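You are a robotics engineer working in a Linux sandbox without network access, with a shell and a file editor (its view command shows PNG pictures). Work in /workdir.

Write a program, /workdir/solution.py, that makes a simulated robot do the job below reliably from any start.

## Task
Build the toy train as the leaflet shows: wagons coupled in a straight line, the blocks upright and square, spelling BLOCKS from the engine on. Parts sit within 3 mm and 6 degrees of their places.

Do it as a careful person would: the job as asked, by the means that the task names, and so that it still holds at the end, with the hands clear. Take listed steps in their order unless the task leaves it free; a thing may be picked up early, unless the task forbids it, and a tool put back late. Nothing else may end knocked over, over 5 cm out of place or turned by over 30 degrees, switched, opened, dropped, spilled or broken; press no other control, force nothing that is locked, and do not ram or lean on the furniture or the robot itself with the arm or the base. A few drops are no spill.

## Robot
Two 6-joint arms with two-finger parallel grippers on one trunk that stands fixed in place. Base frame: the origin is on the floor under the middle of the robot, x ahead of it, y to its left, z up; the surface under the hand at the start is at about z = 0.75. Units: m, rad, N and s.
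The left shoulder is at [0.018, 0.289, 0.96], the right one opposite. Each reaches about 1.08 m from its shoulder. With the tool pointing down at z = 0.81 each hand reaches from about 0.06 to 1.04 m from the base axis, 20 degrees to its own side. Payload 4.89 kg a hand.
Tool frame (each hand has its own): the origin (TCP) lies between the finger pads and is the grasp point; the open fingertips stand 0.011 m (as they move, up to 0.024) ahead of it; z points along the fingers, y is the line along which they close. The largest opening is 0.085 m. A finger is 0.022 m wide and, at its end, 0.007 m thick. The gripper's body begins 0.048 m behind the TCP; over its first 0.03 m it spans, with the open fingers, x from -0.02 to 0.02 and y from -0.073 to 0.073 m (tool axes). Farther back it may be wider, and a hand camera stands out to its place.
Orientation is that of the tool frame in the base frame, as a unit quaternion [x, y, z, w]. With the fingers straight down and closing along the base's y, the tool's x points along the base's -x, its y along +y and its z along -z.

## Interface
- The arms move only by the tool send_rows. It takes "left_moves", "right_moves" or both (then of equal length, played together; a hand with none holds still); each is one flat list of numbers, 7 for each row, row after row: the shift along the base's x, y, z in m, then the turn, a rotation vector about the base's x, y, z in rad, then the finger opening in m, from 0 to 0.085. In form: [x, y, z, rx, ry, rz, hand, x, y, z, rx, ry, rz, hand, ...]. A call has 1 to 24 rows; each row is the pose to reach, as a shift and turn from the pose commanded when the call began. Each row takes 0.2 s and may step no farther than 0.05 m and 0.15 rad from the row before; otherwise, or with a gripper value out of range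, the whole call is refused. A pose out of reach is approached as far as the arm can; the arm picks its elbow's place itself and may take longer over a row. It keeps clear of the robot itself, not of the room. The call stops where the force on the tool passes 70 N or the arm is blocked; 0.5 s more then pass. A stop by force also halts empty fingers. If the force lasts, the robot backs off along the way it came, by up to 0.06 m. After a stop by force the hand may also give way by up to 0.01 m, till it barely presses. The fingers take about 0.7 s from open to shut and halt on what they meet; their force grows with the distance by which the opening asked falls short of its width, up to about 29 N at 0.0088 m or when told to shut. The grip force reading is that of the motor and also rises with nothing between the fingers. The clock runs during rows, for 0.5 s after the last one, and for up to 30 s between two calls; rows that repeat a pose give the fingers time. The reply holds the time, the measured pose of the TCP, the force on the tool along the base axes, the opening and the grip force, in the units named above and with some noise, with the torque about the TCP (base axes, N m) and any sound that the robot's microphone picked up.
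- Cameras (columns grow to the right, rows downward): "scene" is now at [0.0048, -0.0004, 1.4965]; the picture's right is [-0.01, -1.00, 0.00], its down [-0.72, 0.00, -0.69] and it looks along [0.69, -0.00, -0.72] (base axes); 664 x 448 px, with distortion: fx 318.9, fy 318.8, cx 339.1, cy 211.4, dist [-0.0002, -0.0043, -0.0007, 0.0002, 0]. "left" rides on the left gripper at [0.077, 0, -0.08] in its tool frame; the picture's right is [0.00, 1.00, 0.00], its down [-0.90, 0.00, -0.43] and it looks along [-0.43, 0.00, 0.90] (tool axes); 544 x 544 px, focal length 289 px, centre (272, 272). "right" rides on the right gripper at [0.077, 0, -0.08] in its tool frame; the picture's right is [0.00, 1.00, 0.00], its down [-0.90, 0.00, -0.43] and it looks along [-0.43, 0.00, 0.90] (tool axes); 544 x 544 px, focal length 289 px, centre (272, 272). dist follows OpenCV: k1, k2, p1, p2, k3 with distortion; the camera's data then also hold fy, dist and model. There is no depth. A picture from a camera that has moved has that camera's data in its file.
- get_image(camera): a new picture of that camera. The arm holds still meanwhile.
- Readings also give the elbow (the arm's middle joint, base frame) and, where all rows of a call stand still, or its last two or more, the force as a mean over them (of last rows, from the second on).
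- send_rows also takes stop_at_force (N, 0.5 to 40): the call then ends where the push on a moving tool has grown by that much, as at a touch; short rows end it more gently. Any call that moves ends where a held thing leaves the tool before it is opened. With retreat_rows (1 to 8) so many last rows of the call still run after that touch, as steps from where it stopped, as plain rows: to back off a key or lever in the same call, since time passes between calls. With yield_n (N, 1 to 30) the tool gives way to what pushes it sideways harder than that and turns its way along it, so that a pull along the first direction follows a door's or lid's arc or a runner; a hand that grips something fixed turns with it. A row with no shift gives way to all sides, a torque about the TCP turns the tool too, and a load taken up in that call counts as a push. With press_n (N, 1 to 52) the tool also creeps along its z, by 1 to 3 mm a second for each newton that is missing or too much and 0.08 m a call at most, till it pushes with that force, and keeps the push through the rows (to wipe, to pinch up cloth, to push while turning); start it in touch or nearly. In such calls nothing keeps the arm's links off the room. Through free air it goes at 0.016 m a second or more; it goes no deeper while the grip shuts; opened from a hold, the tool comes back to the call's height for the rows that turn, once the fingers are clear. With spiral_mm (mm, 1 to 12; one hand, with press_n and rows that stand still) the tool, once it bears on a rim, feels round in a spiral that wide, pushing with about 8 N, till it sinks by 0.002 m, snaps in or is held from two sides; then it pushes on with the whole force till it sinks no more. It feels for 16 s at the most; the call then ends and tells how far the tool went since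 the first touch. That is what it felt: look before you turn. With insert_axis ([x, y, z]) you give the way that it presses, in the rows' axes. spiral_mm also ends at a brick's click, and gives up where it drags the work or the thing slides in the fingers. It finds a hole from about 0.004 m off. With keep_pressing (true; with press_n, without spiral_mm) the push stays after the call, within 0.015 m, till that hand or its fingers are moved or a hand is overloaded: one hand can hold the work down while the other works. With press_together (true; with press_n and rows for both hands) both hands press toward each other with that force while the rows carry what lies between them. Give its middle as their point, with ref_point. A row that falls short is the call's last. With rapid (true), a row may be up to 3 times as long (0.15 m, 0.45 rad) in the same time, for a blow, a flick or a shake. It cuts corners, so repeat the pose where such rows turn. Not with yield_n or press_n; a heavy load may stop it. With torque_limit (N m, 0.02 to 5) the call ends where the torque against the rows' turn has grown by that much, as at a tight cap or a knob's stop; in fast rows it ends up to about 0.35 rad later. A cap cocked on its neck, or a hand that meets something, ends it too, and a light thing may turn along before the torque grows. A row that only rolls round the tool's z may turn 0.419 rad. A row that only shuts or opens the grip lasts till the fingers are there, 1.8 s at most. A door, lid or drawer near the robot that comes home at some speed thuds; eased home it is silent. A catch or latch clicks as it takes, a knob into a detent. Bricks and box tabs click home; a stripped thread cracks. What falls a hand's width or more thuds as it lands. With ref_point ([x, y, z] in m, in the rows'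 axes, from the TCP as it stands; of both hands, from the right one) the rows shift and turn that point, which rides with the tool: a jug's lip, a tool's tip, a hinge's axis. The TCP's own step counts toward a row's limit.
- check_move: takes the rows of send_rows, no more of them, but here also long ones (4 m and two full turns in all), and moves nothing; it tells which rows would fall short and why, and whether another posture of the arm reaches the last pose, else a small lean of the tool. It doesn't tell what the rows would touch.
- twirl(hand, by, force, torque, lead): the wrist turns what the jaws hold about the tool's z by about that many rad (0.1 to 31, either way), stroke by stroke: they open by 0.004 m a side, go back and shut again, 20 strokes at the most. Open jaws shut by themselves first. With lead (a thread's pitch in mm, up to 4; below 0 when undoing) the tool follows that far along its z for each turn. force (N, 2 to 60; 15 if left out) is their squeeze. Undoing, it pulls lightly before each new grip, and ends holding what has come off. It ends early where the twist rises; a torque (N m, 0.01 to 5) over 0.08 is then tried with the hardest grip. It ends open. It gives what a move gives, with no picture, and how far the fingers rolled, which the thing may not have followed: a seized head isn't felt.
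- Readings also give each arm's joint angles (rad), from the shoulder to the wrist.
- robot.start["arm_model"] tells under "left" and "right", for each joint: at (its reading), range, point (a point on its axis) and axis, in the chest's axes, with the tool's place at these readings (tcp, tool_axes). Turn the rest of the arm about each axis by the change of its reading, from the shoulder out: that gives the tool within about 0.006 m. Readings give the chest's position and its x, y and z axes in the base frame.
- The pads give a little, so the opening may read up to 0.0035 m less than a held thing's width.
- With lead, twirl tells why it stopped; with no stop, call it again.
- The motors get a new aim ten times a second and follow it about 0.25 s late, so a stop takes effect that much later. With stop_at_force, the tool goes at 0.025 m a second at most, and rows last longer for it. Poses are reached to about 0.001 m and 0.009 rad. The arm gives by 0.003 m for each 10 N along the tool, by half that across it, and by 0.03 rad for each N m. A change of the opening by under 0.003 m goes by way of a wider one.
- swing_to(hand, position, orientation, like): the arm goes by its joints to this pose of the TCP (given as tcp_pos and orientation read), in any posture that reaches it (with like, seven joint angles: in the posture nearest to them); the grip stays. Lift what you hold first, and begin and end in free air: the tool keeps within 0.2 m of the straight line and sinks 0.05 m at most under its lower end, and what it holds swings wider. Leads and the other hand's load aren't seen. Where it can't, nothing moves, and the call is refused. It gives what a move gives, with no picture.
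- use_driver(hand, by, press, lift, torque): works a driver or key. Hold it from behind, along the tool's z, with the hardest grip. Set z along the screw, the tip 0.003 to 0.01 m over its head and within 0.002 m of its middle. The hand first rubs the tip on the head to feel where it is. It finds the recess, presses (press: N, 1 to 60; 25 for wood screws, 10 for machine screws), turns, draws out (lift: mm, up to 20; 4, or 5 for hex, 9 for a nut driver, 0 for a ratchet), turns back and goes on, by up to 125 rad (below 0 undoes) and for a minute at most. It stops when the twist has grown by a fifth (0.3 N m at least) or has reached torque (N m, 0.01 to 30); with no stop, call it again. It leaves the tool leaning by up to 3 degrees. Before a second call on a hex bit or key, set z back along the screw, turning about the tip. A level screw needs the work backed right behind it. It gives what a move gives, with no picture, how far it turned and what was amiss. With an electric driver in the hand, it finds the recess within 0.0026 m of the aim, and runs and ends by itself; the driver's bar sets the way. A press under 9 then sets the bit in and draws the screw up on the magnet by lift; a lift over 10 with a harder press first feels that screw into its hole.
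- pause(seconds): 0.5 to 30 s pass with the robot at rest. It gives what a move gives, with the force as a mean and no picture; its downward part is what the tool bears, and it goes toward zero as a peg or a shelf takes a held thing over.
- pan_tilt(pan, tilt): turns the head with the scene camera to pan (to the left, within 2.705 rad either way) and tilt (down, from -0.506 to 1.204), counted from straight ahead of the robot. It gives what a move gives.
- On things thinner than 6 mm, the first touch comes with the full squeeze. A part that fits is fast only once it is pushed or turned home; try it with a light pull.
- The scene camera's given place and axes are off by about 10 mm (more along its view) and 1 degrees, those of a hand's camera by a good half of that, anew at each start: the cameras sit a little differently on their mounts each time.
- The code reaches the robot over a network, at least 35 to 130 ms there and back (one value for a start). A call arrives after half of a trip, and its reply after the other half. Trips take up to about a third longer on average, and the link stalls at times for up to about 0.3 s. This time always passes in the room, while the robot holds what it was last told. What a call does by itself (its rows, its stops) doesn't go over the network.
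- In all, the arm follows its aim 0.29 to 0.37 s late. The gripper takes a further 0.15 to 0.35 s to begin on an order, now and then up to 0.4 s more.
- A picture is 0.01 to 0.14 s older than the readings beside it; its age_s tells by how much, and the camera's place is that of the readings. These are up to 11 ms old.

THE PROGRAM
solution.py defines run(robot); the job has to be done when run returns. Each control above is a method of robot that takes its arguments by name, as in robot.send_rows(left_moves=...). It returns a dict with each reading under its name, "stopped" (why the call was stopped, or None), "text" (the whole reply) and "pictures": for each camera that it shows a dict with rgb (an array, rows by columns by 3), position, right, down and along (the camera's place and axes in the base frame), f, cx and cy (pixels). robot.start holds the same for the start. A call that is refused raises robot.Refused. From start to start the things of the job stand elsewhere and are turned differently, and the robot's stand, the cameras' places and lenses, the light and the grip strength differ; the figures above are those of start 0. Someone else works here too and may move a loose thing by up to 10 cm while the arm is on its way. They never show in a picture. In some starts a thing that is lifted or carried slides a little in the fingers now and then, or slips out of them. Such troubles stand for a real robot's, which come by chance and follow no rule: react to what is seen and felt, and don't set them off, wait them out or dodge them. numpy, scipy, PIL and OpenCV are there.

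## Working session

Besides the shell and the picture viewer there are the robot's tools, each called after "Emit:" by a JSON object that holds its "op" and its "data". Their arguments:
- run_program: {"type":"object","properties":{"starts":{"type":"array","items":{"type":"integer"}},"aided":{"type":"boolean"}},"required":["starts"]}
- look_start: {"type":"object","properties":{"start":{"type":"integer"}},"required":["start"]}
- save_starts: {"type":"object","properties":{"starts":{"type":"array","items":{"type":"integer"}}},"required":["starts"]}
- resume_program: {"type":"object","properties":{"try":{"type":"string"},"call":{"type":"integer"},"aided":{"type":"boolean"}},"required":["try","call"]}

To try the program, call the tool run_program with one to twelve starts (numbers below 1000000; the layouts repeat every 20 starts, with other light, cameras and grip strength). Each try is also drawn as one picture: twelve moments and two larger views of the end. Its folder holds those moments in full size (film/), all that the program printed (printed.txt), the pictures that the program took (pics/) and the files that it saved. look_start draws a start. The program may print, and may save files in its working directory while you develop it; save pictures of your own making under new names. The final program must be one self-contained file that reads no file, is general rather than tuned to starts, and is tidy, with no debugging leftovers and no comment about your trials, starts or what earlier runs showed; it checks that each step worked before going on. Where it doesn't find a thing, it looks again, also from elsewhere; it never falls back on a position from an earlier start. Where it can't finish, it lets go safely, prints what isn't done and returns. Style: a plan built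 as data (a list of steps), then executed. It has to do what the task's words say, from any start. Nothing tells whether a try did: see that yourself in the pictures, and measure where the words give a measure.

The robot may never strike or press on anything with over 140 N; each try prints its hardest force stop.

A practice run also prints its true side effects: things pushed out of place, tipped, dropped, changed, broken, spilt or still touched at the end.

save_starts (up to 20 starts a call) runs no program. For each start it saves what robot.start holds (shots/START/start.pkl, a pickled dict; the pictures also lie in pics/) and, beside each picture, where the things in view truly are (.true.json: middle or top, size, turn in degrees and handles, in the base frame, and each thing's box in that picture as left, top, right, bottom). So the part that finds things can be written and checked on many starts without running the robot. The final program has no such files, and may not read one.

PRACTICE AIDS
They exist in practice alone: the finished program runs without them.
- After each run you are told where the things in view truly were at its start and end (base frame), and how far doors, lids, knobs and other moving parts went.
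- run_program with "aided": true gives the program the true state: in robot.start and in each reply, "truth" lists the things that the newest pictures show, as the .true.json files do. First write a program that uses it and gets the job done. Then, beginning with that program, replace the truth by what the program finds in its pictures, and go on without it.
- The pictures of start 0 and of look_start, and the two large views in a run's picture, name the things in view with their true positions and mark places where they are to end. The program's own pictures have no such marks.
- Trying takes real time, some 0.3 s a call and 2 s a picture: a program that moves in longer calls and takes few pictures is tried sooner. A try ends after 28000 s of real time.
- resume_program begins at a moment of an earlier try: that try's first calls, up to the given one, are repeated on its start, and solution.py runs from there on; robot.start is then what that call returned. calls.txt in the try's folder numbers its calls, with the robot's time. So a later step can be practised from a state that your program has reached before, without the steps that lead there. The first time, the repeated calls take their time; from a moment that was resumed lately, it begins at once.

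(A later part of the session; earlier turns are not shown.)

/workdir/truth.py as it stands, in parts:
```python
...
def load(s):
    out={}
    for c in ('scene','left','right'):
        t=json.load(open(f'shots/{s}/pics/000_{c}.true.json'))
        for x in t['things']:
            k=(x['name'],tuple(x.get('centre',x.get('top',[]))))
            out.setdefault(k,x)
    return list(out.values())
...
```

View /workdir/pics/m.png

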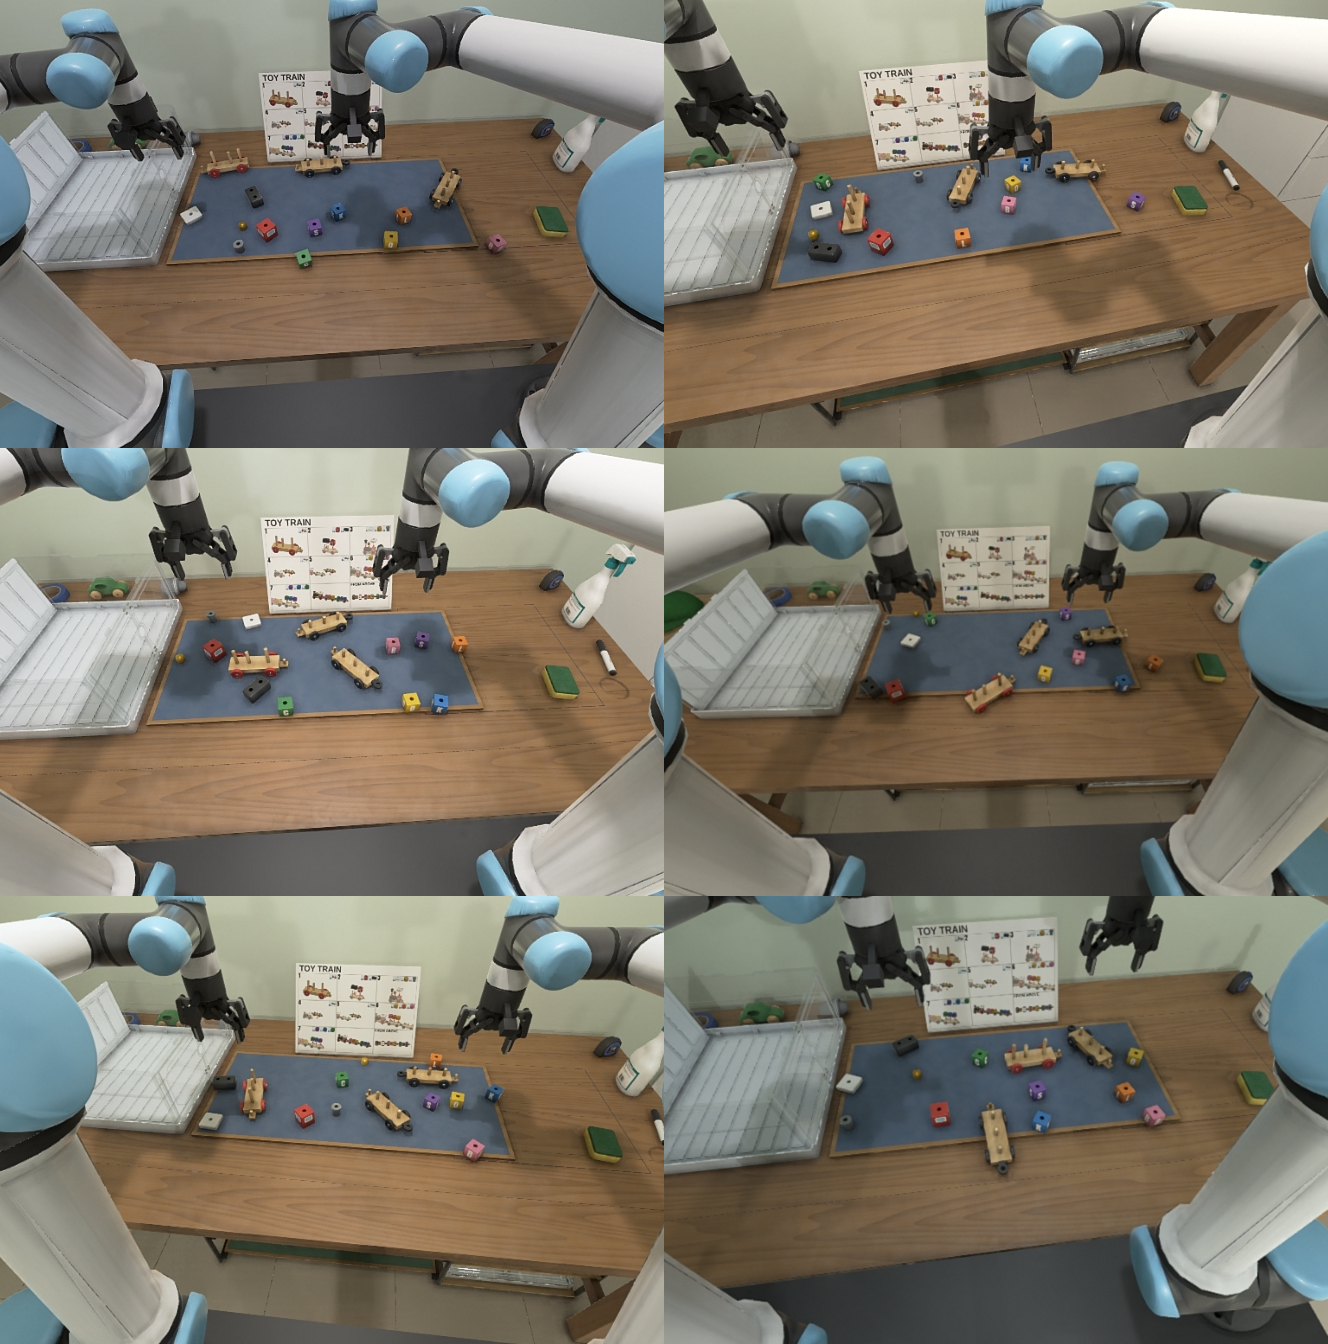

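```bash
cd /workdir; cat > xlib.py <<'E'
import numpy as np, pickle, cv2
from scipy.spatial.transform import Rotation as Rot
DOWN=np.array([[-1.,0,0],[0,1,0],[0,0,-1]])
def Rz(a): return Rot.from_rotvec([0,0,a]).as_matrix()
def Ry(a): return Rot.from_rotvec([0,a,0]).as_matrix()
def Rx(a): return Rot.from_rotvec([a,0,0]).as_matrix()
class X:
    def __init__(s,robot):
        s.r=robot; s.last=robot.start; s.w={'left':.085,'right':.085}; s.n=0
    def pose(s,h):
        return np.array(s.last[h+'_tcp_pos']),Rot.from_quat(s.last[h+'_orientation']).as_matrix()
    def move(s,h,p,R=None,w=None,step=.04,**kw):
        p0,R0=s.pose(h)
        if R is None: R=R0
        if w is not None: s.w[h]=w
        d=np.array(p)-p0; rv=Rot.from_matrix(R@R0.T).as_rotvec()
        n=int(max(1,np.ceil(np.linalg.norm(d)/step),np.ceil(np.linalg.norm(rv)/.14)))
        k=0
        while k<n:
            m=min(24,n-k); rows=[]
            for i in range(1,m+1): rows+=[*(d*i/n),*(rv*i/n),s.w[h]]
            s.last=s.r.send_rows(**{h+'_moves':[float(v) for v in rows]},**kw); k+=m
            if s.last['stopped']: print('STOP',s.last['stopped']); break
        return s.last
    def shot(s,h,name):
        r=s.r.get_image(camera=h); s.last={**s.last,**r}
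        pic=r['pictures'][h]
        pickle.dump({k:v for k,v in r.items()},open(name+'.pkl','wb'))
        return pic
    def cam_to(s,h,target,dist,R):
        along=R@np.array([-.43,0,.903]); c=np.array(target)-along*dist
        return s.move(h,c-R@np.array([.077,0,-.08]),R)
E
cat xlib.py > solution.py; cat >> solution.py <<'E'
def run(robot):
    x=X(robot)
    print(robot.start.keys())
    r=x.move('right',[.45,-.35,1.1])
    print(r['text']); print(r.keys(), r.get('pictures',{}).keys())
    R=Ry(-.75)@DOWN
    x.cam_to('left',[.90,.03,.93],.3,R); x.shot('left','l0'); print(x.last['text'])
    for i,(y,z) in enumerate([(.11,.93),(0.02,.93),(-.07,.93),(-.07,.87),(.02,.87),(.11,.87)]):
        x.cam_to('left',[.90,y,z],.2,R); x.shot('left',f'l{i+1}')
    x.move('left',[.6,.1,1.0],DOWN)
    for i,(t,yaw) in enumerate([((.612,.178,.79),0),((.612,.178,.79),1.57),((.582,-.097,.79),0),((.582,-.097,.79),-1.57),((.525,.176,.78),0),((.668,.313,.78),0),((.806,.222,.77),0),((.825,.352,.78),0),((.656,.414,.77),0),((.465,.096,.78),0)]):
        x.cam_to('left',t,.2,Rz(yaw)@DOWN); x.shot('left',f'p{i}')
E
```

```text
(no output)
```

Emit:
{"op": "run_program", "data": {"starts": [4], "aided": true}}

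```text
start 4: the program ran to its end; ended at 43 s after 36 calls; force stops 0; side effects: none; picture: runs/003_start4/film.png
truly, at the start (base frame, m): red-wheeled engine chassis middle [0.612, 0.178, 0.801], turned -90.0 degrees; train wagon middle [0.766, -0.017, 0.787], turned 111.0 degrees; train wagon middle [0.582, -0.097, 0.787], turned 40.0 degrees; black boiler middle [0.525, 0.176, 0.776], turned 137.0 degrees; red cab middle [0.668, 0.313, 0.782], turned 138.0 degrees; white roof middle [0.806, 0.222, 0.767], turned -162.0 degrees; grey funnel middle [0.825, 0.352, 0.775], turned -32.0 degrees; gold dome middle [0.656, 0.414, 0.77], turned 33.0 degrees; pink peg block middle [0.664, -0.218, 0.777], turned -90.0 degrees; orange peg block middle [0.659, -0.422, 0.777], turned 1.0 degrees; yellow peg block middle [0.459, -0.23, 0.777], turned 5.0 degrees; green peg block middle [0.465, 0.096, 0.777], turned -176.0 degrees; blue peg block middle [0.45, -0.305, 0.777], turned 75.0 degrees; purple peg block middle [0.682, -0.313, 0.777], turned -21.0 degrees; base tier left door middle [0.557, 0.482, 0.871], turned to 0.0 degrees (shut 0.0, open 150.0); base tier door frame middle [0.666, 0.482, 0.846], turned to 90.0 degrees (shut 0.0, open 90.0)
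truly, at the end (base frame, m): red-wheeled engine chassis middle [0.612, 0.178, 0.801], turned -90.0 degrees; train wagon middle [0.766, -0.017, 0.787], turned 111.0 degrees; train wagon middle [0.582, -0.097, 0.787], turned 40.0 degrees; black boiler middle [0.525, 0.176, 0.776], turned 137.0 degrees; red cab middle [0.668, 0.313, 0.782], turned 138.0 degrees; white roof middle [0.806, 0.222, 0.767], turned -162.0 degrees; grey funnel middle [0.825, 0.352, 0.775], turned -32.0 degrees; gold dome middle [0.656, 0.414, 0.77], turned 33.0 degrees; pink peg block middle [0.664, -0.218, 0.777], turned -90.0 degrees; orange peg block middle [0.659, -0.422, 0.777], turned 1.0 degrees; yellow peg block middle [0.459, -0.23, 0.777], turned 5.0 degrees; green peg block middle [0.465, 0.096, 0.777], turned -176.0 degrees; blue peg block middle [0.45, -0.305, 0.777], turned 75.0 degrees; purple peg block middle [0.682, -0.313, 0.777], turned -21.0 degrees; blue work board middle [0.642, 0.01, 0.754], turned -90.0 degrees; base tier left door middle [0.557, 0.482, 0.871], turned to 0.0 degrees (shut 0.0, open 150.0)
truly, parts that move: base tier left door turns from 0 (shut) to 150 (open) degrees: 0 at the start, 0 to 0 on the way, 0 at the end; base tier door frame turns from 0 (shut) to 90 (open) degrees: 90 at the start, 86.5 to 90 on the way, 86.5 at the end; base tier right door turns from 0 (shut) to 150 (open) degrees: 0 at the start, 0 to 0 on the way, 0 at the end
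dict_keys(['stopped', 'text', 'time', 'left_tcp_pos', 'left_orientation', 'left_contact_force', 'left_moment', 'left_width', 'left_grasp_force', 'left_joint angles', 'left_elbow', 'right_tcp_pos', 'right_orientation', 'right_contact_force', 'right_moment', 'right_width', 'right_grasp_force', 'right_joint angles', 'right_elbow', 'chest position', 'chest axes', 'head pan, tilt', 'truth', 'pictures', 'arm_model'])
time: 2.0
left_tcp_pos: [0.5806, 0.2281, 1.1066]
left_orientation: [0.0, 1.0, 0.0, 0.0]
left_contact_force: [0.2, -0.1, -0.6]
left_moment: [-0.03, 0.01, -0.03]
left_width: 0.0854
left_grasp_force: 0.1
left_joint angles: [0.108, 0.112, 0.0, 1.545, 1.656, 1.571, 0.108]
left_elbow: [0.1061, 0.41, 1.3809]
right_tcp_pos: [0.4483, -0.3488, 1.0992]
right_orientation: [0.0, 1.0, 0.002, 0.001]
right_contact_force: [0.5, -0.1, 0.0]
right_moment: [0.03, -0.01, 0.02]
right_width: 0.0854
right_grasp_force: 0.2
right_joint angles: [-0.168, -0.288, 0.0, 1.925, 1.641, 1.567, -0.168]
right_elbow: [-0.0561, -0.3927, 1.3665]
right joints allow a turn about the tool's z of: [3.142, -2.793]
chest position: [0.0, 0.0001, 0.96]
chest axes: [[1.0, -0.0001, 0.0], [0.0001, 1.0, 0.0], [0.0, 0.0, 1.0]]
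head pan, tilt: [-0.068, 0.869]
dict_keys(['stopped', 'text', 'time', 'left_tcp_pos', 'left_orientation', 'left_contact_force', 'left_moment', 'left_width', 'left_grasp_force', 'left_joint angles', 'left_elbow', 'right_tcp_pos', 'right_orientation', 'right_contact_force', 'right_moment', 'right_width', 'right_grasp_force', 'right_joint angles', 'right_elbow', "right joints allow a turn about the tool's z of", 'chest position', 'chest axes', 'head pan, tilt', 'truth', 'pictures']) dict_keys([])
taken
```

```bash
cd /workdir; ls runs/003_start4 runs/003_start4/pics; cat runs/003_start4/calls.txt | head -8; python3 -c "
import cv2,numpy as np,pickle
def L(n): return pickle.load(open(f'runs/003_start4/{n}.pkl','rb'))['pictures']['left']['rgb'][::-1,::-1,::-1]
cv2.imwrite('pics/m.png',cv2.resize(L('l0'),None,fx=2,fy=2,interpolation=cv2.INTER_CUBIC))
cv2.imwrite('pics/m2.png',np.vstack([np.hstack([L('l1'),L('l2'),L('l3')]),np.hstack([L('l6'),L('l5'),L('l4')])]))
"
```

```text
runs/003_start4:
calls.txt
film
film.png
l0.pkl
l1.pkl
l2.pkl
l3.pkl
l4.pkl
l5.pkl
l6.pkl
p0.pkl
p1.pkl
p2.pkl
p3.pkl
p4.pkl
p5.pkl
p6.pkl
p7.pkl
p8.pkl
p9.pkl
pics
printed.txt
solution.py

runs/003_start4/pics:
000_left.json
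000_left.png
000_right.json
000_right.png
000_scene.json
000_scene.png
003_left.json
003_left.png
006_left.json
006_left.png
008_left.json
008_left.png
010_left.json
010_left.png
013_left.json
013_left.png
015_left.json
015_left.png
017_left.json
017_left.png
021_left.json
021_left.png
023_left.json
023_left.png
026_left.json
026_left.png
028_left.json
028_left.png
031_left.json
031_left.png
033_left.json
033_left.png
035_left.json
035_left.png
038_left.json
038_left.png
040_left.json
040_left.png
042_left.json
042_left.png
1 2.0 s send_rows
2 4.1 s send_rows
3 4.2 s get_image
4 5.8 s send_rows
5 5.9 s get_image
6 7.2 s send_rows
7 7.4 s get_image
8 9.6 s send_rows
```

View /workdir/pics/m.png

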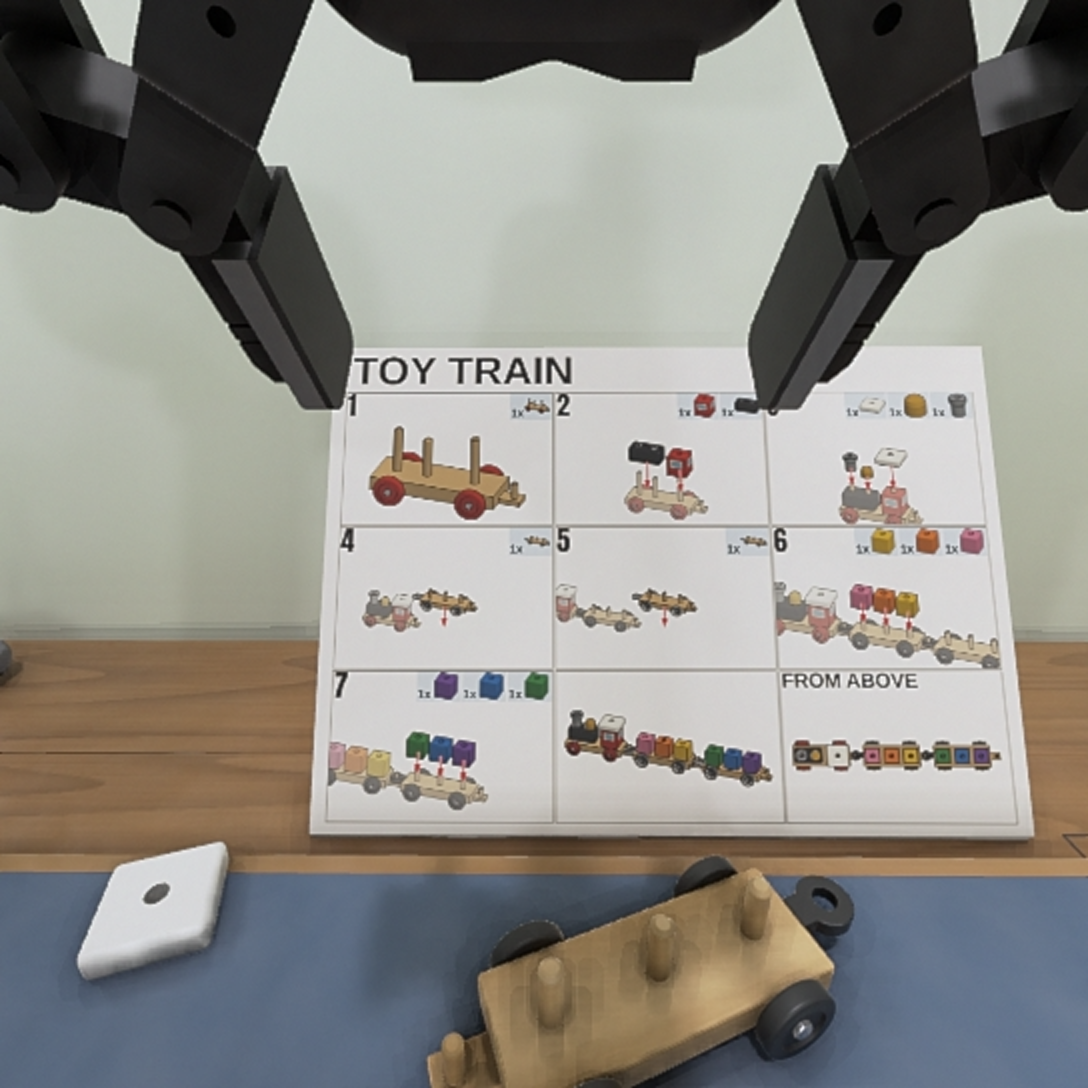

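View /workdir/pics/m2.png

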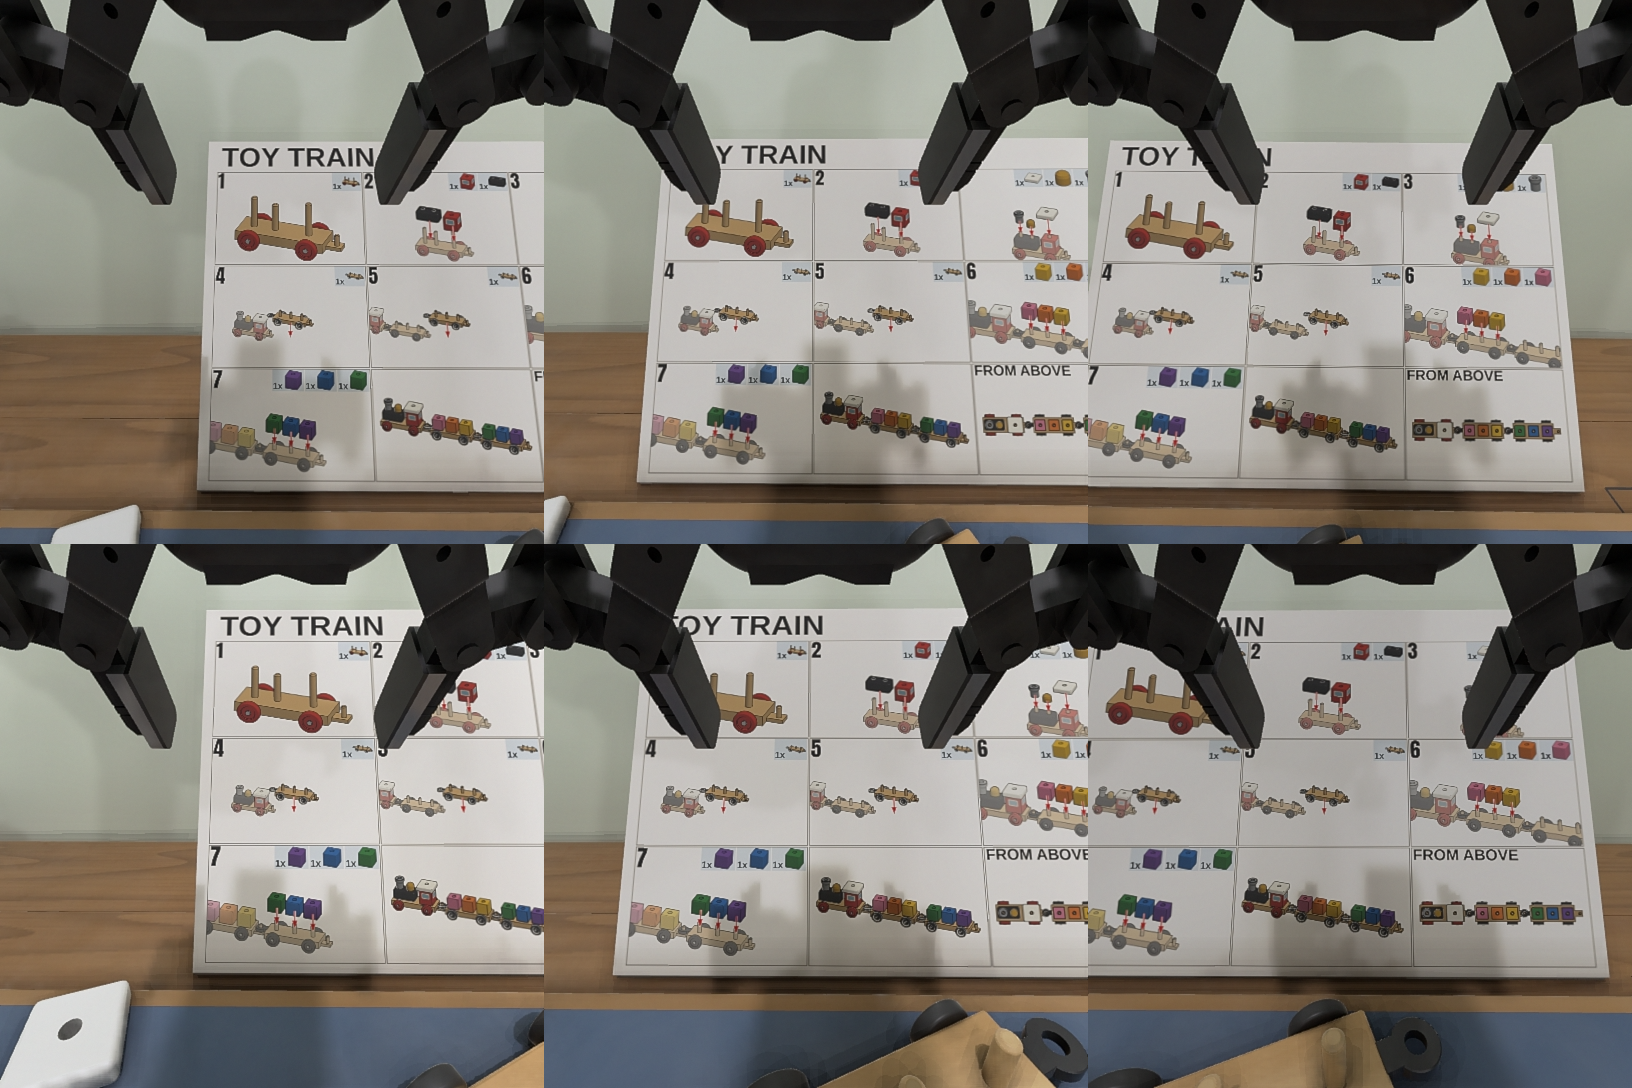

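```bash
cd /workdir; python3 -c "
import cv2,numpy as np,pickle
def L(n): return pickle.load(open(f'runs/003_start4/{n}.pkl','rb'))['pictures']['left']['rgb'][::-1,::-1,::-1]
a=L('l3')[170:370,140:500]; b=L('l4')[300:430,140:510]
a=cv2.resize(a,(1440,800),interpolation=cv2.INTER_CUBIC); b=cv2.resize(b,(1440,506),interpolation=cv2.INTER_CUBIC)
cv2.imwrite('pics/m.png',np.vstack([a,b]))
ims=[cv2.resize(L(f'p{i}')[130:480,100:450],None,fx=1.2,fy=1.2,interpolation=cv2.INTER_CUBIC) for i in range(10)]
ims+=[ims[0]*0]*2
cv2.imwrite('pics/m2.png',np.vstack([np.hstack(ims[i:i+4]) for i in (0,4,8)]))
"
```

```text
(no output)
```

View /workdir/pics/m.png

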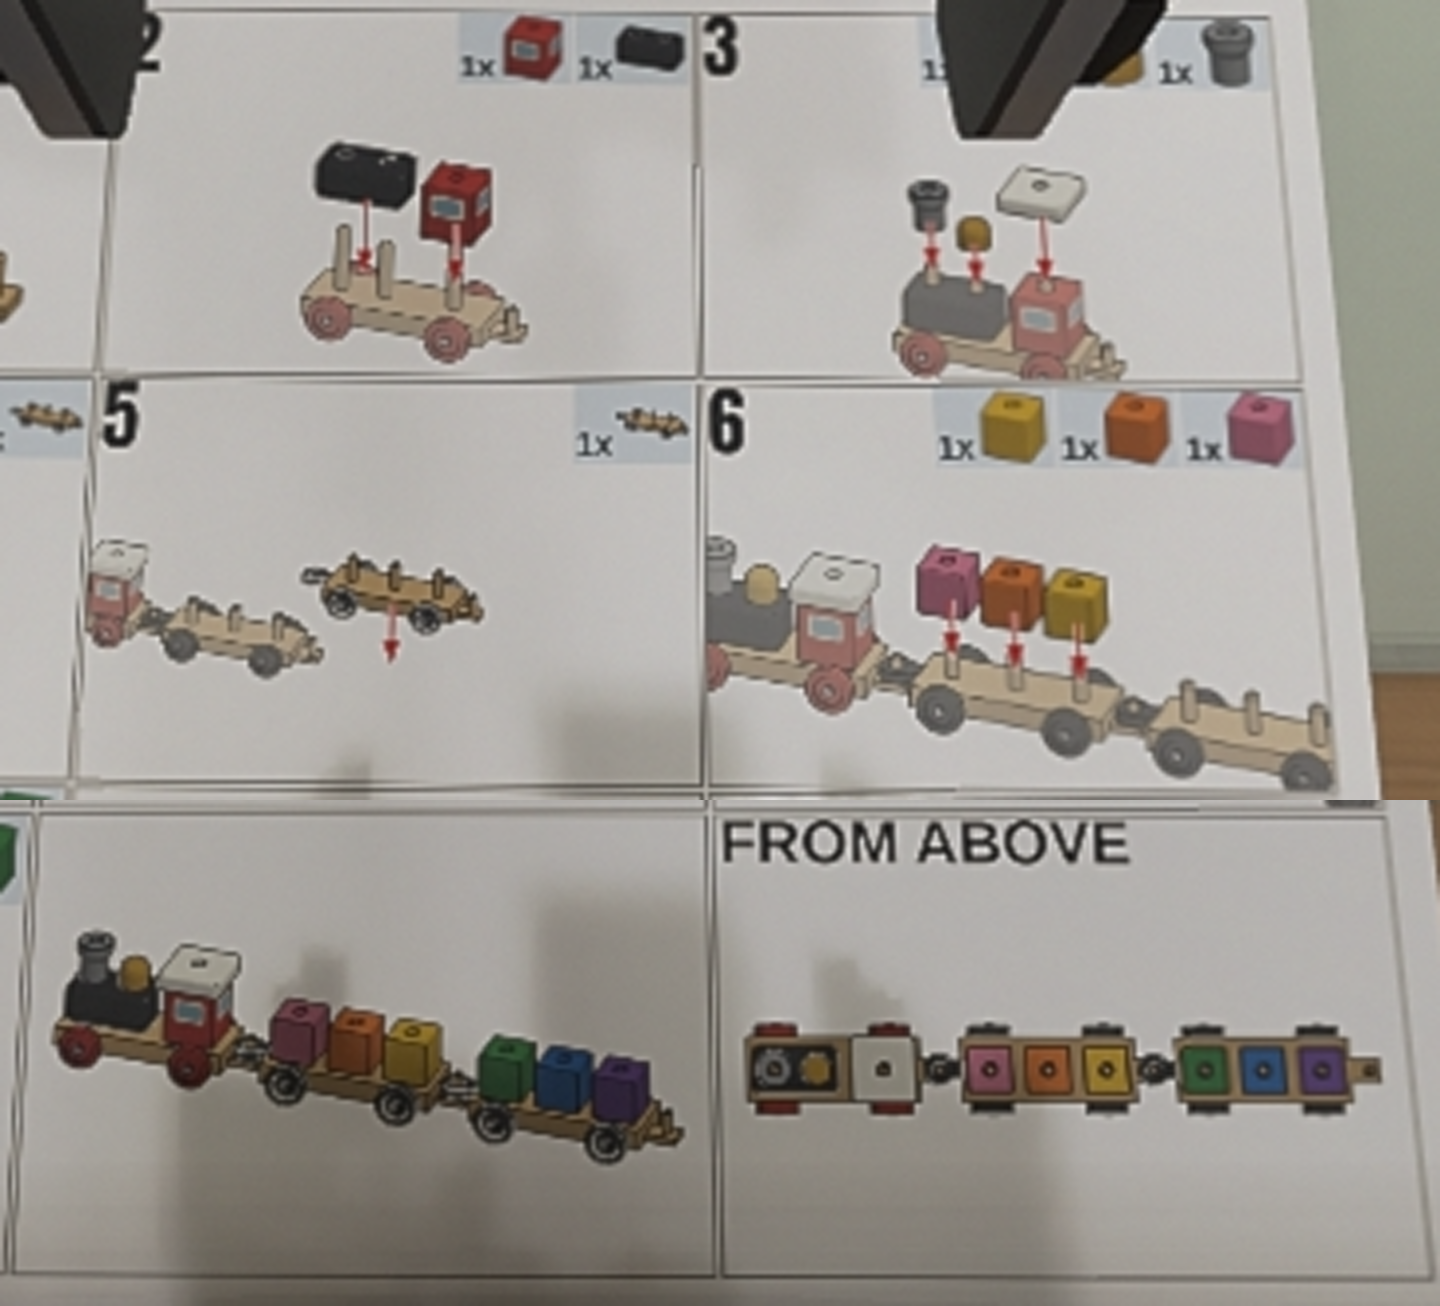

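View /workdir/pics/m2.png

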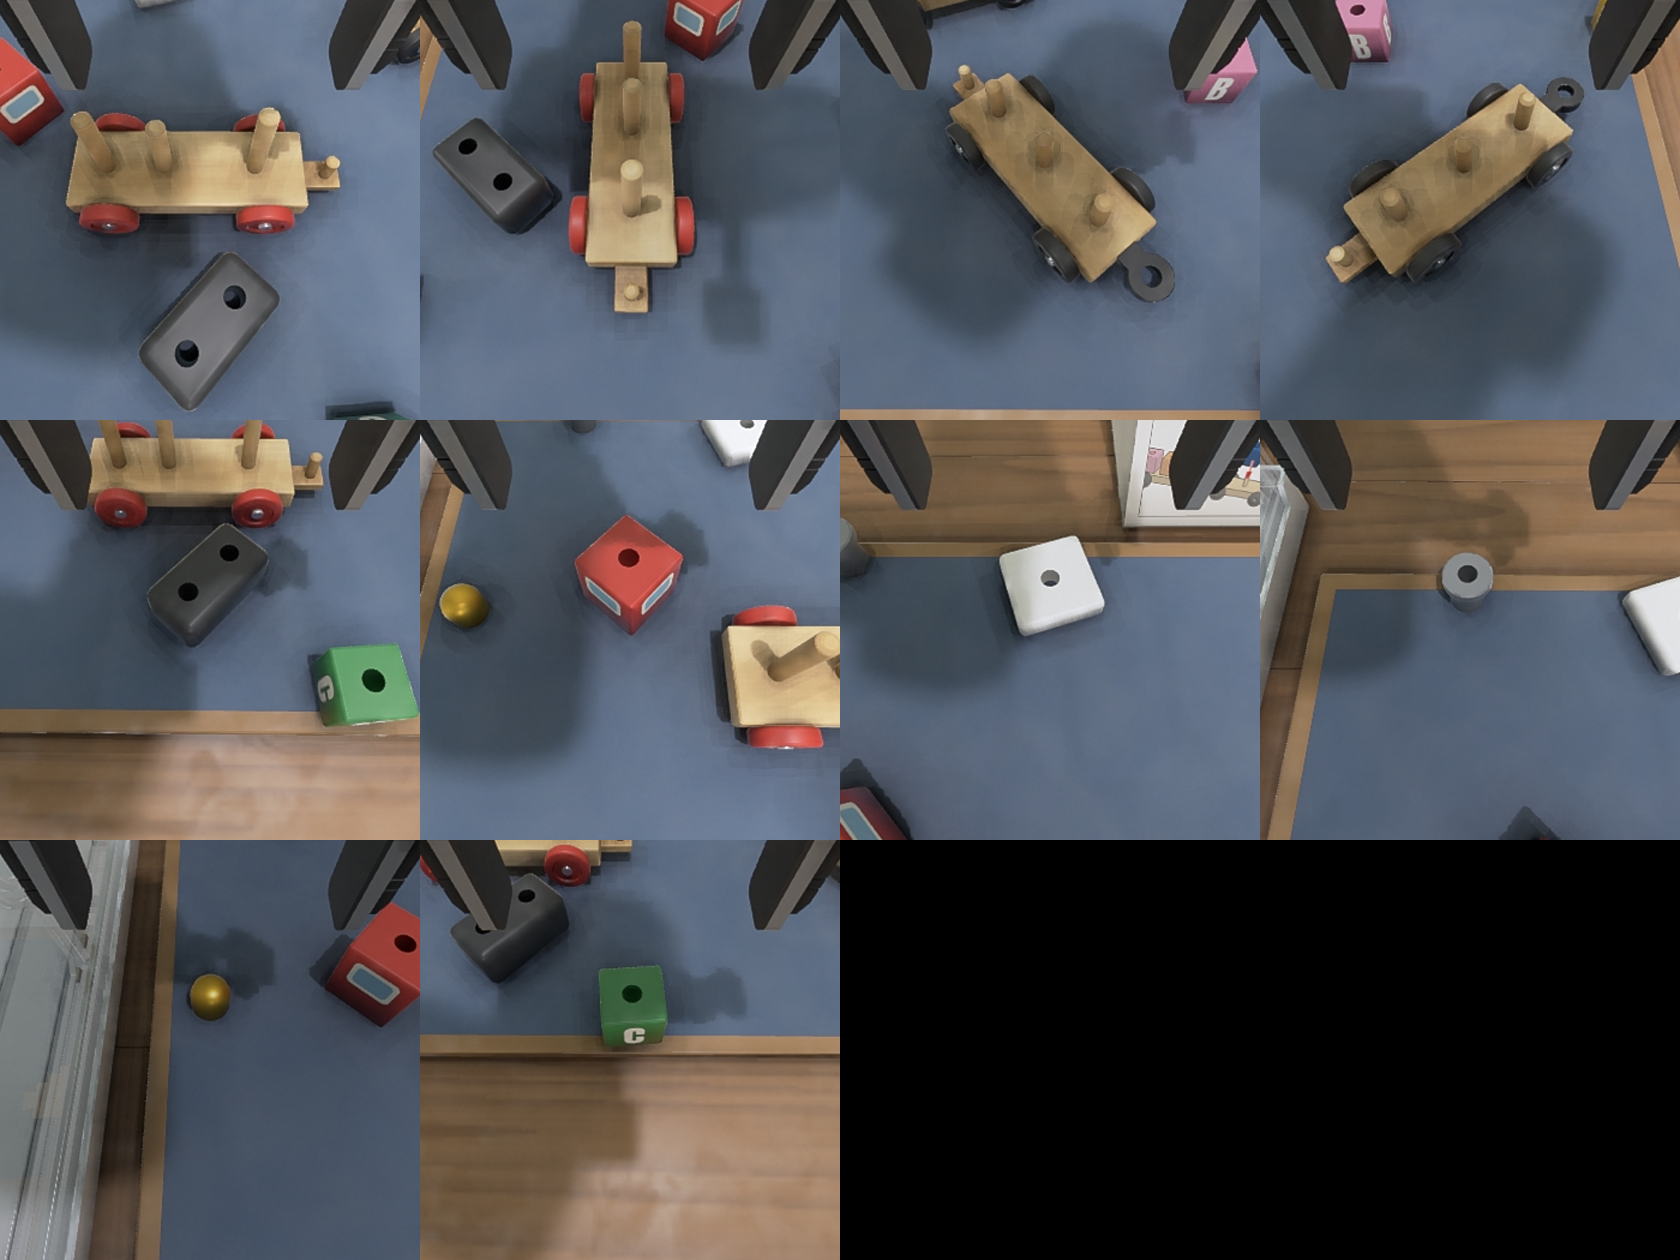

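```bash
cd /workdir; python3 -c "
import pickle,numpy as np,cv2
from scipy.spatial.transform import Rotation as Rot
for s in range(20):
    d=pickle.load(open(f'shots/{s}/start.pkl','rb'))
    o=[]
    for c in ('left','right','scene'):
        p=d['pictures'][c]; o+=[p['rgb'].shape[:2],p['f'],p['cx'],p['cy'],p.get('dist'),p.get('model')]
        if c!='scene':
            R=Rot.from_quat(d[c+'_orientation']).as_matrix()
            o+=[np.round(R.T@(p['position']-d[c+'_tcp_pos']),4)]
    print(s,*[x for x in o if x is not None])
ims=[cv2.resize(cv2.imread(f'shots/{s}/pics/000_{c}.png'),(330,330),interpolation=cv2.INTER_AREA) for s in range(1,11) for c in ('left','right')]
cv2.imwrite('pics/m.png',np.vstack([np.hstack(ims[i:i+5]) for i in range(0,20,5)]))
"
```

```text
0 (544, 544) 289.0 272.0 272.0 [ 0.0773 -0.0003 -0.0805] (544, 544) 289.0 272.0 272.0 [ 0.0774  0.0002 -0.079 ] (448, 664) 318.9 339.1 211.4 [-0.0002 -0.0043 -0.0007  0.0002  0.    ] radial
1 (544, 544) 289.0 272.0 272.0 [ 0.0774  0.     -0.0808] (544, 544) 289.0 272.0 272.0 [ 0.0773  0.0003 -0.0791] (448, 664) 285.9 339.1 211.4 [-0.0002 -0.0043 -0.0007  0.0002  0.    ] radial
2 (544, 544) 289.0 272.0 272.0 [ 0.0766  0.0003 -0.0807] (544, 544) 289.0 272.0 272.0 [ 0.0768 -0.0003 -0.0791] (448, 664) 316.7 339.1 211.4 [-0.0002 -0.0043 -0.0007  0.0002  0.    ] radial
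3 (544, 544) 289.0 272.0 272.0 [ 0.0773 -0.0008 -0.0807] (544, 544) 289.0 272.0 272.0 [ 0.0774  0.0002 -0.0792] (448, 664) 365.1 339.1 211.4 [-0.0002 -0.0043 -0.0007  0.0002  0.    ] radial
4 (544, 544) 289.0 272.0 272.0 [ 0.0769  0.0005 -0.0806] (544, 544) 289.0 272.0 272.0 [ 0.0766  0.0004 -0.0796] (448, 664) 322.5 339.1 211.4 [-0.0002 -0.0043 -0.0007  0.0002  0.    ] radial
5 (544, 544) 289.0 272.0 272.0 [ 0.0775  0.0006 -0.0809] (544, 544) 289.0 272.0 272.0 [ 0.0768  0.0003 -0.0791] (448, 664) 297.0 339.1 211.4 [-0.0002 -0.0043 -0.0007  0.0002  0.    ] radial
6 (544, 544) 289.0 272.0 272.0 [ 0.0777 -0.0001 -0.0807] (544, 544) 289.0 272.0 272.0 [ 0.0773  0.0002 -0.0791] (448, 664) 293.3 339.1 211.4 [-0.0002 -0.0043 -0.0007  0.0002  0.    ] radial
7 (544, 544) 289.0 272.0 272.0 [ 0.0772 -0.0001 -0.0807] (544, 544) 289.0 272.0 272.0 [ 0.0769  0.0001 -0.0792] (448, 664) 364.4 339.1 211.4 [-0.0002 -0.0043 -0.0007  0.0002  0.    ] radial
8 (544, 544) 289.0 272.0 272.0 [ 0.077   0.0004 -0.0805] (544, 544) 289.0 272.0 272.0 [ 0.0766 -0.0004 -0.0791] (448, 664) 347.3 339.1 211.4 [-0.0002 -0.0043 -0.0007  0.0002  0.    ] radial
9 (544, 544) 289.0 272.0 272.0 [ 0.0777  0.     -0.0809] (544, 544) 289.0 272.0 272.0 [ 0.0769  0.0004 -0.079 ] (448, 664) 312.5 339.1 211.4 [-0.0002 -0.0043 -0.0007  0.0002  0.    ] radial
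10 (544, 544) 289.0 272.0 272.0 [ 0.0775 -0.0001 -0.0804] (544, 544) 289.0 272.0 272.0 [ 0.077   0.0003 -0.0794] (448, 664) 348.0 339.1 211.4 [-0.0002 -0.0043 -0.0007  0.0002  0.    ] radial
11 (544, 544) 289.0 272.0 272.0 [ 0.0765  0.0003 -0.0806] (544, 544) 289.0 272.0 272.0 [ 0.0771 -0.0002 -0.0793] (448, 664) 327.8 339.1 211.4 [-0.0002 -0.0043 -0.0007  0.0002  0.    ] radial
12 (544, 544) 289.0 272.0 272.0 [ 0.0768  0.0004 -0.0811] (544, 544) 289.0 272.0 272.0 [ 0.0767 -0.0002 -0.079 ] (448, 664) 318.4 339.1 211.4 [-0.0002 -0.0043 -0.0007  0.0002  0.    ] radial
13 (544, 544) 289.0 272.0 272.0 [ 0.0772 -0.0005 -0.0806] (544, 544) 289.0 272.0 272.0 [ 0.0772  0.0004 -0.0794] (448, 664) 280.3 339.1 211.4 [-0.0002 -0.0043 -0.0007  0.0002  0.    ] radial
14 (544, 544) 289.0 272.0 272.0 [ 0.0765 -0.0004 -0.0805] (544, 544) 289.0 272.0 272.0 [ 0.0771 -0.0003 -0.0794] (448, 664) 361.6 339.1 211.4 [-0.0002 -0.0043 -0.0007  0.0002  0.    ] radial
15 (544, 544) 289.0 272.0 272.0 [ 0.0775 -0.0003 -0.0806] (544, 544) 289.0 272.0 272.0 [ 0.0769  0.0003 -0.0793] (448, 664) 353.6 339.1 211.4 [-0.0002 -0.0043 -0.0007  0.0002  0.    ] radial
16 (544, 544) 289.0 272.0 272.0 [ 0.0776 -0.0007 -0.0805] (544, 544) 289.0 272.0 272.0 [ 0.0771  0.0002 -0.079 ] (448, 664) 300.9 339.1 211.4 [-0.0002 -0.0043 -0.0007  0.0002  0.    ] radial
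17 (544, 544) 289.0 272.0 272.0 [ 0.0766  0.0008 -0.0809] (544, 544) 289.0 272.0 272.0 [ 0.0766 -0.0001 -0.0792] (448, 664) 351.0 339.1 211.4 [-0.0002 -0.0043 -0.0007  0.0002  0.    ] radial
18 (544, 544) 289.0 272.0 272.0 [ 0.0775 -0.0001 -0.0803] (544, 544) 289.0 272.0 272.0 [ 0.0771  0.0003 -0.0792] (448, 664) 341.8 339.1 211.4 [-0.0002 -0.0043 -0.0007  0.0002  0.    ] radial
19 (544, 544) 289.0 272.0 272.0 [ 0.0764  0.0004 -0.0809] (544, 544) 289.0 272.0 272.0 [ 0.0768 -0.0002 -0.0794] (448, 664) 294.9 339.1 211.4 [-0.0002 -0.0043 -0.0007  0.0002  0.    ] radial
```

View /workdir/pics/m.png

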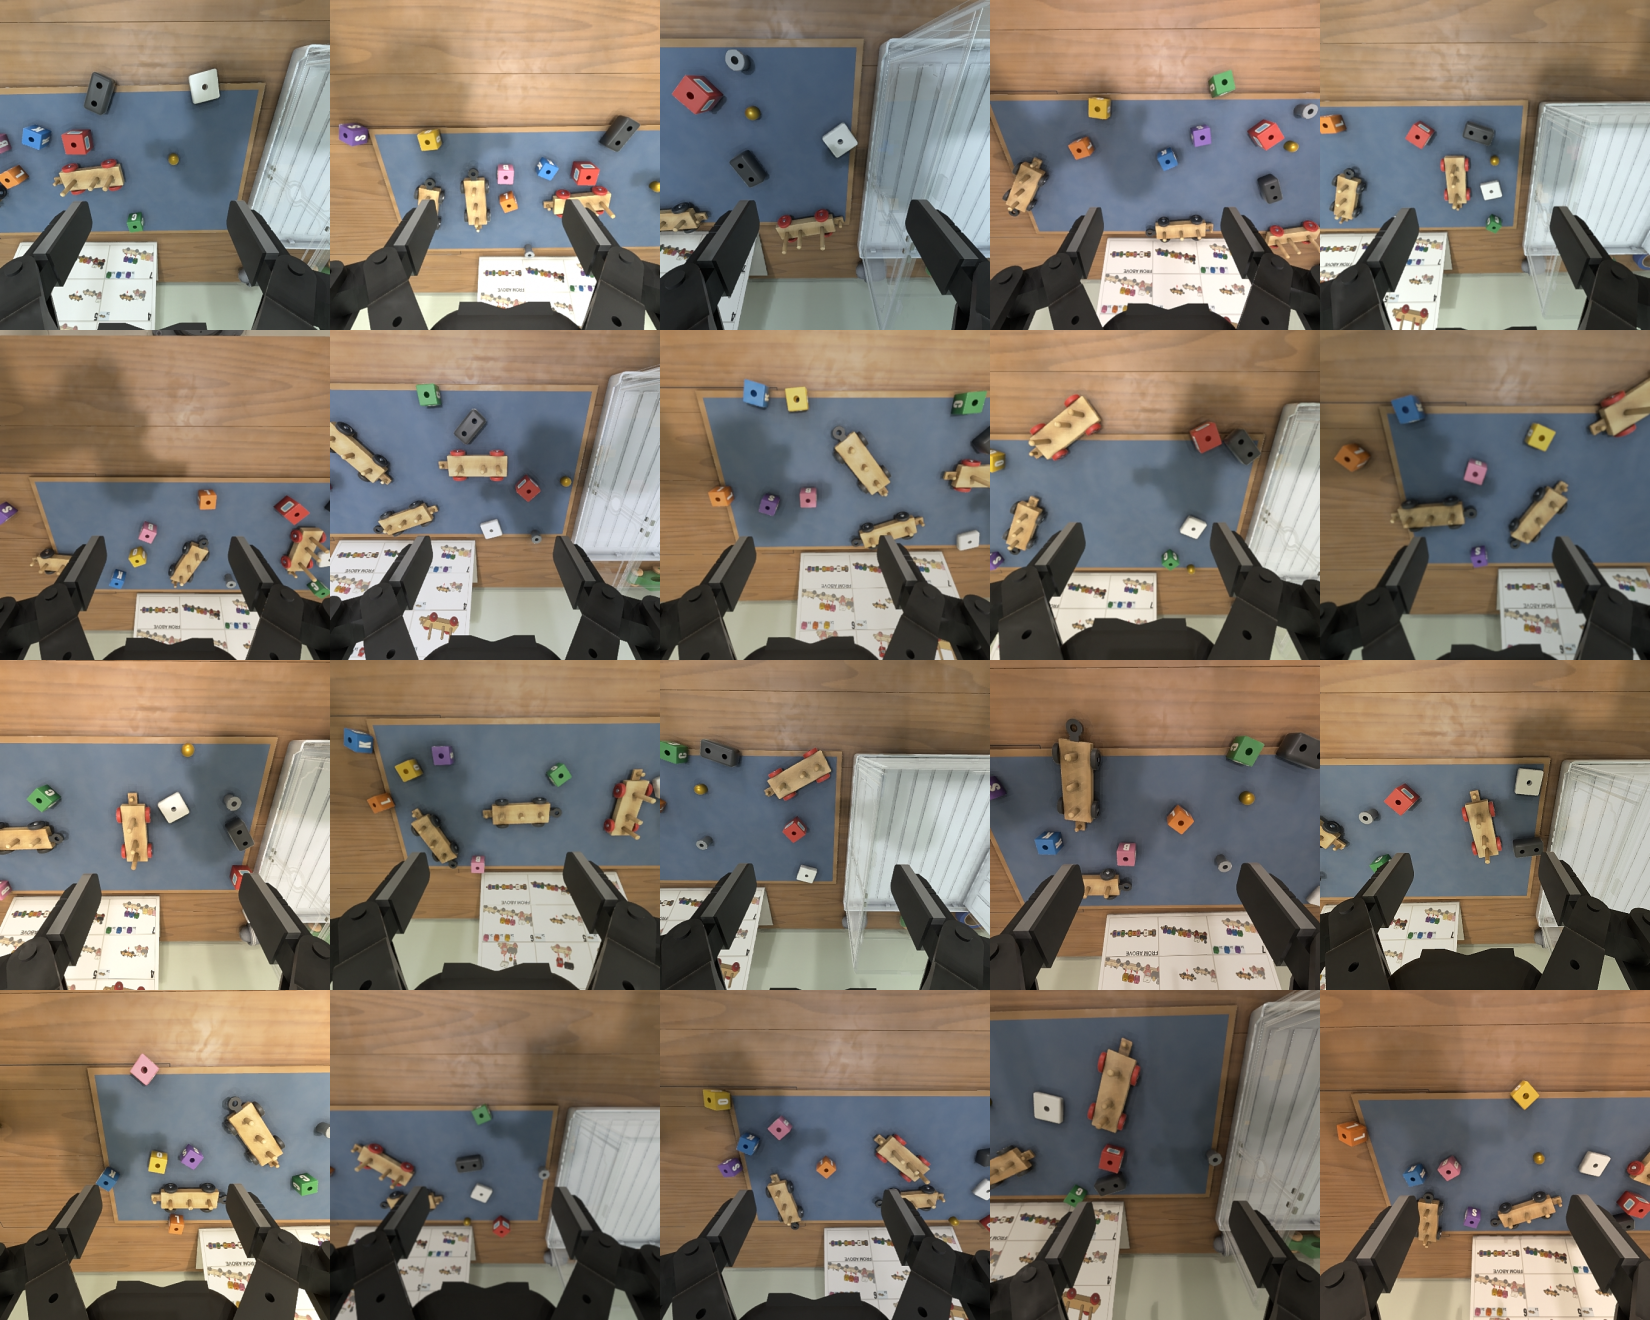

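```bash
cd /workdir; python3 -c "
import pickle,numpy as np
from scipy.spatial.transform import Rotation as Rot
for n in ['l0','l3','p0','p1','p2','p3','p6','p9']:
    d=pickle.load(open(f'runs/003_start4/{n}.pkl','rb')); p=d['pictures']['left']
    R=Rot.from_quat(d['left_orientation']).as_matrix(); C=np.array([p['right'],p['down'],p['along']]).T
    print(n,d['left_tcp_pos'],np.round(R.T@(p['position']-d['left_tcp_pos']),4),np.round(Rot.from_matrix(R.T@C).as_rotvec(),4),np.round(R.T@p['along'],4),p['age_s'])
print(d['truth'].keys() if isinstance(d['truth'],dict) else d['truth'][:2])
"
cat xlib.py > solution.py; cat >> solution.py <<'E'
def settle(x,h):
    x.last=x.r.send_rows(**{h+'_moves':[0,0,0,0,0,0,x.w[h]]*2})
def run(robot):
    x=X(robot)
    x.move('right',[.40,-.40,1.1])
    k=0
    def view(h,t,d,yaw,pitch):
        nonlocal k
        R=Rz(yaw)@Ry(-pitch)@DOWN
        along=R@np.array([-.43,0,.903]); p=np.array(t)-along*d-R@np.array([.077,0,-.08])
        x.cam_to(h,t,d,R); a=np.array(x.last[h+'_tcp_pos']); settle(x,h); b=np.array(x.last[h+'_tcp_pos'])
        x.shot(h,f'v{k:02d}'); print(k,np.round((a-p)*1e3,1),np.round((b-p)*1e3,1),np.round(Rot.from_matrix(x.pose(h)[1]@R.T).as_rotvec()*1e3,1)); k+=1
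    for yaw,pitch in [(0,-.3),(1.2,0),(-1.2,0)]: view('left',(.64,.12,.76),.36,yaw,pitch)
    for yaw,pitch in [(-1.57,.35),(0,.45),(0,-.43),(1.57,.35),(2.4,0.2)]: view('left',(.612,.178,.80),.22,yaw,pitch)
    for yaw,pitch in [(1.57,.3),(0,.3),(-1.3,.0)]: view('left',(.70,.29,.78),.22,yaw,pitch)
    for yaw,pitch in [(0,0),(.6,.3),(1.4,.3)]: view('left',(.80,.29,.77),.20,yaw,pitch)
    for yaw,pitch in [(1.57,.3),(.8,.3)]: view('left',(.656,.39,.77),.23,yaw,pitch)
    for yaw,pitch in [(0.8,.4),(-.8,.4),(-2.2,.2)]: view('left',(.51,.15,.78),.21,yaw,pitch)
    for yaw,pitch in [(-.87,.45),(-.87,-.43),(.7,.3),(-2.4,.2)]: view('left',(.582,-.097,.79),.21,yaw,pitch)
    x.move('left',[.45,.2,1.1],DOWN)
    for yaw,pitch in [(0,-.3),(1.2,0),(-1.2,0)]: view('right',(.6,-.2,.76),.36,yaw,pitch)
    for yaw,pitch in [(-.87,.45),(.7,.3),(2.2,.2)]: view('right',(.582,-.097,.79),.21,yaw,pitch)
    for yaw,pitch in [(2.2,.3),(0,.3),(-1.5,.3)]: view('right',(.67,-.28,.78),.2,yaw,pitch)
    for yaw,pitch in [(0,.3),(1.57,.3),(-1.57,.3)]: view('right',(.455,-.27,.78),.2,yaw,pitch)
    x.move('right',[.45,-.25,1.0],DOWN)
    x.move('left',[.5,.12,1.0],Rz(1.57)@DOWN)
    R=Rz(1.57)@Ry(-1.13)@DOWN
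    x.cam_to('right',(.5,.12,1.06),.36,R)
    for w in (.085,.05,.02):
        x.move('left',x.pose('left')[0],w=w); settle(x,'left'); x.shot('right',f'g{int(w*1000)}'); x.shot('left',f'f{int(w*1000)}')
    x.move('left',[.5,.12,1.0],DOWN); settle(x,'left'); x.shot('right','gside')
    print(x.last['text'])
E
```

```text
Traceback (most recent call last):
  File "<string>", line 6, in <module>
    R=Rot.from_quat(d['left_orientation']).as_matrix(); C=np.array([p['right'],p['down'],p['along']]).T
                    ~^^^^^^^^^^^^^^^^^^^^
KeyError: 'left_orientation'
```

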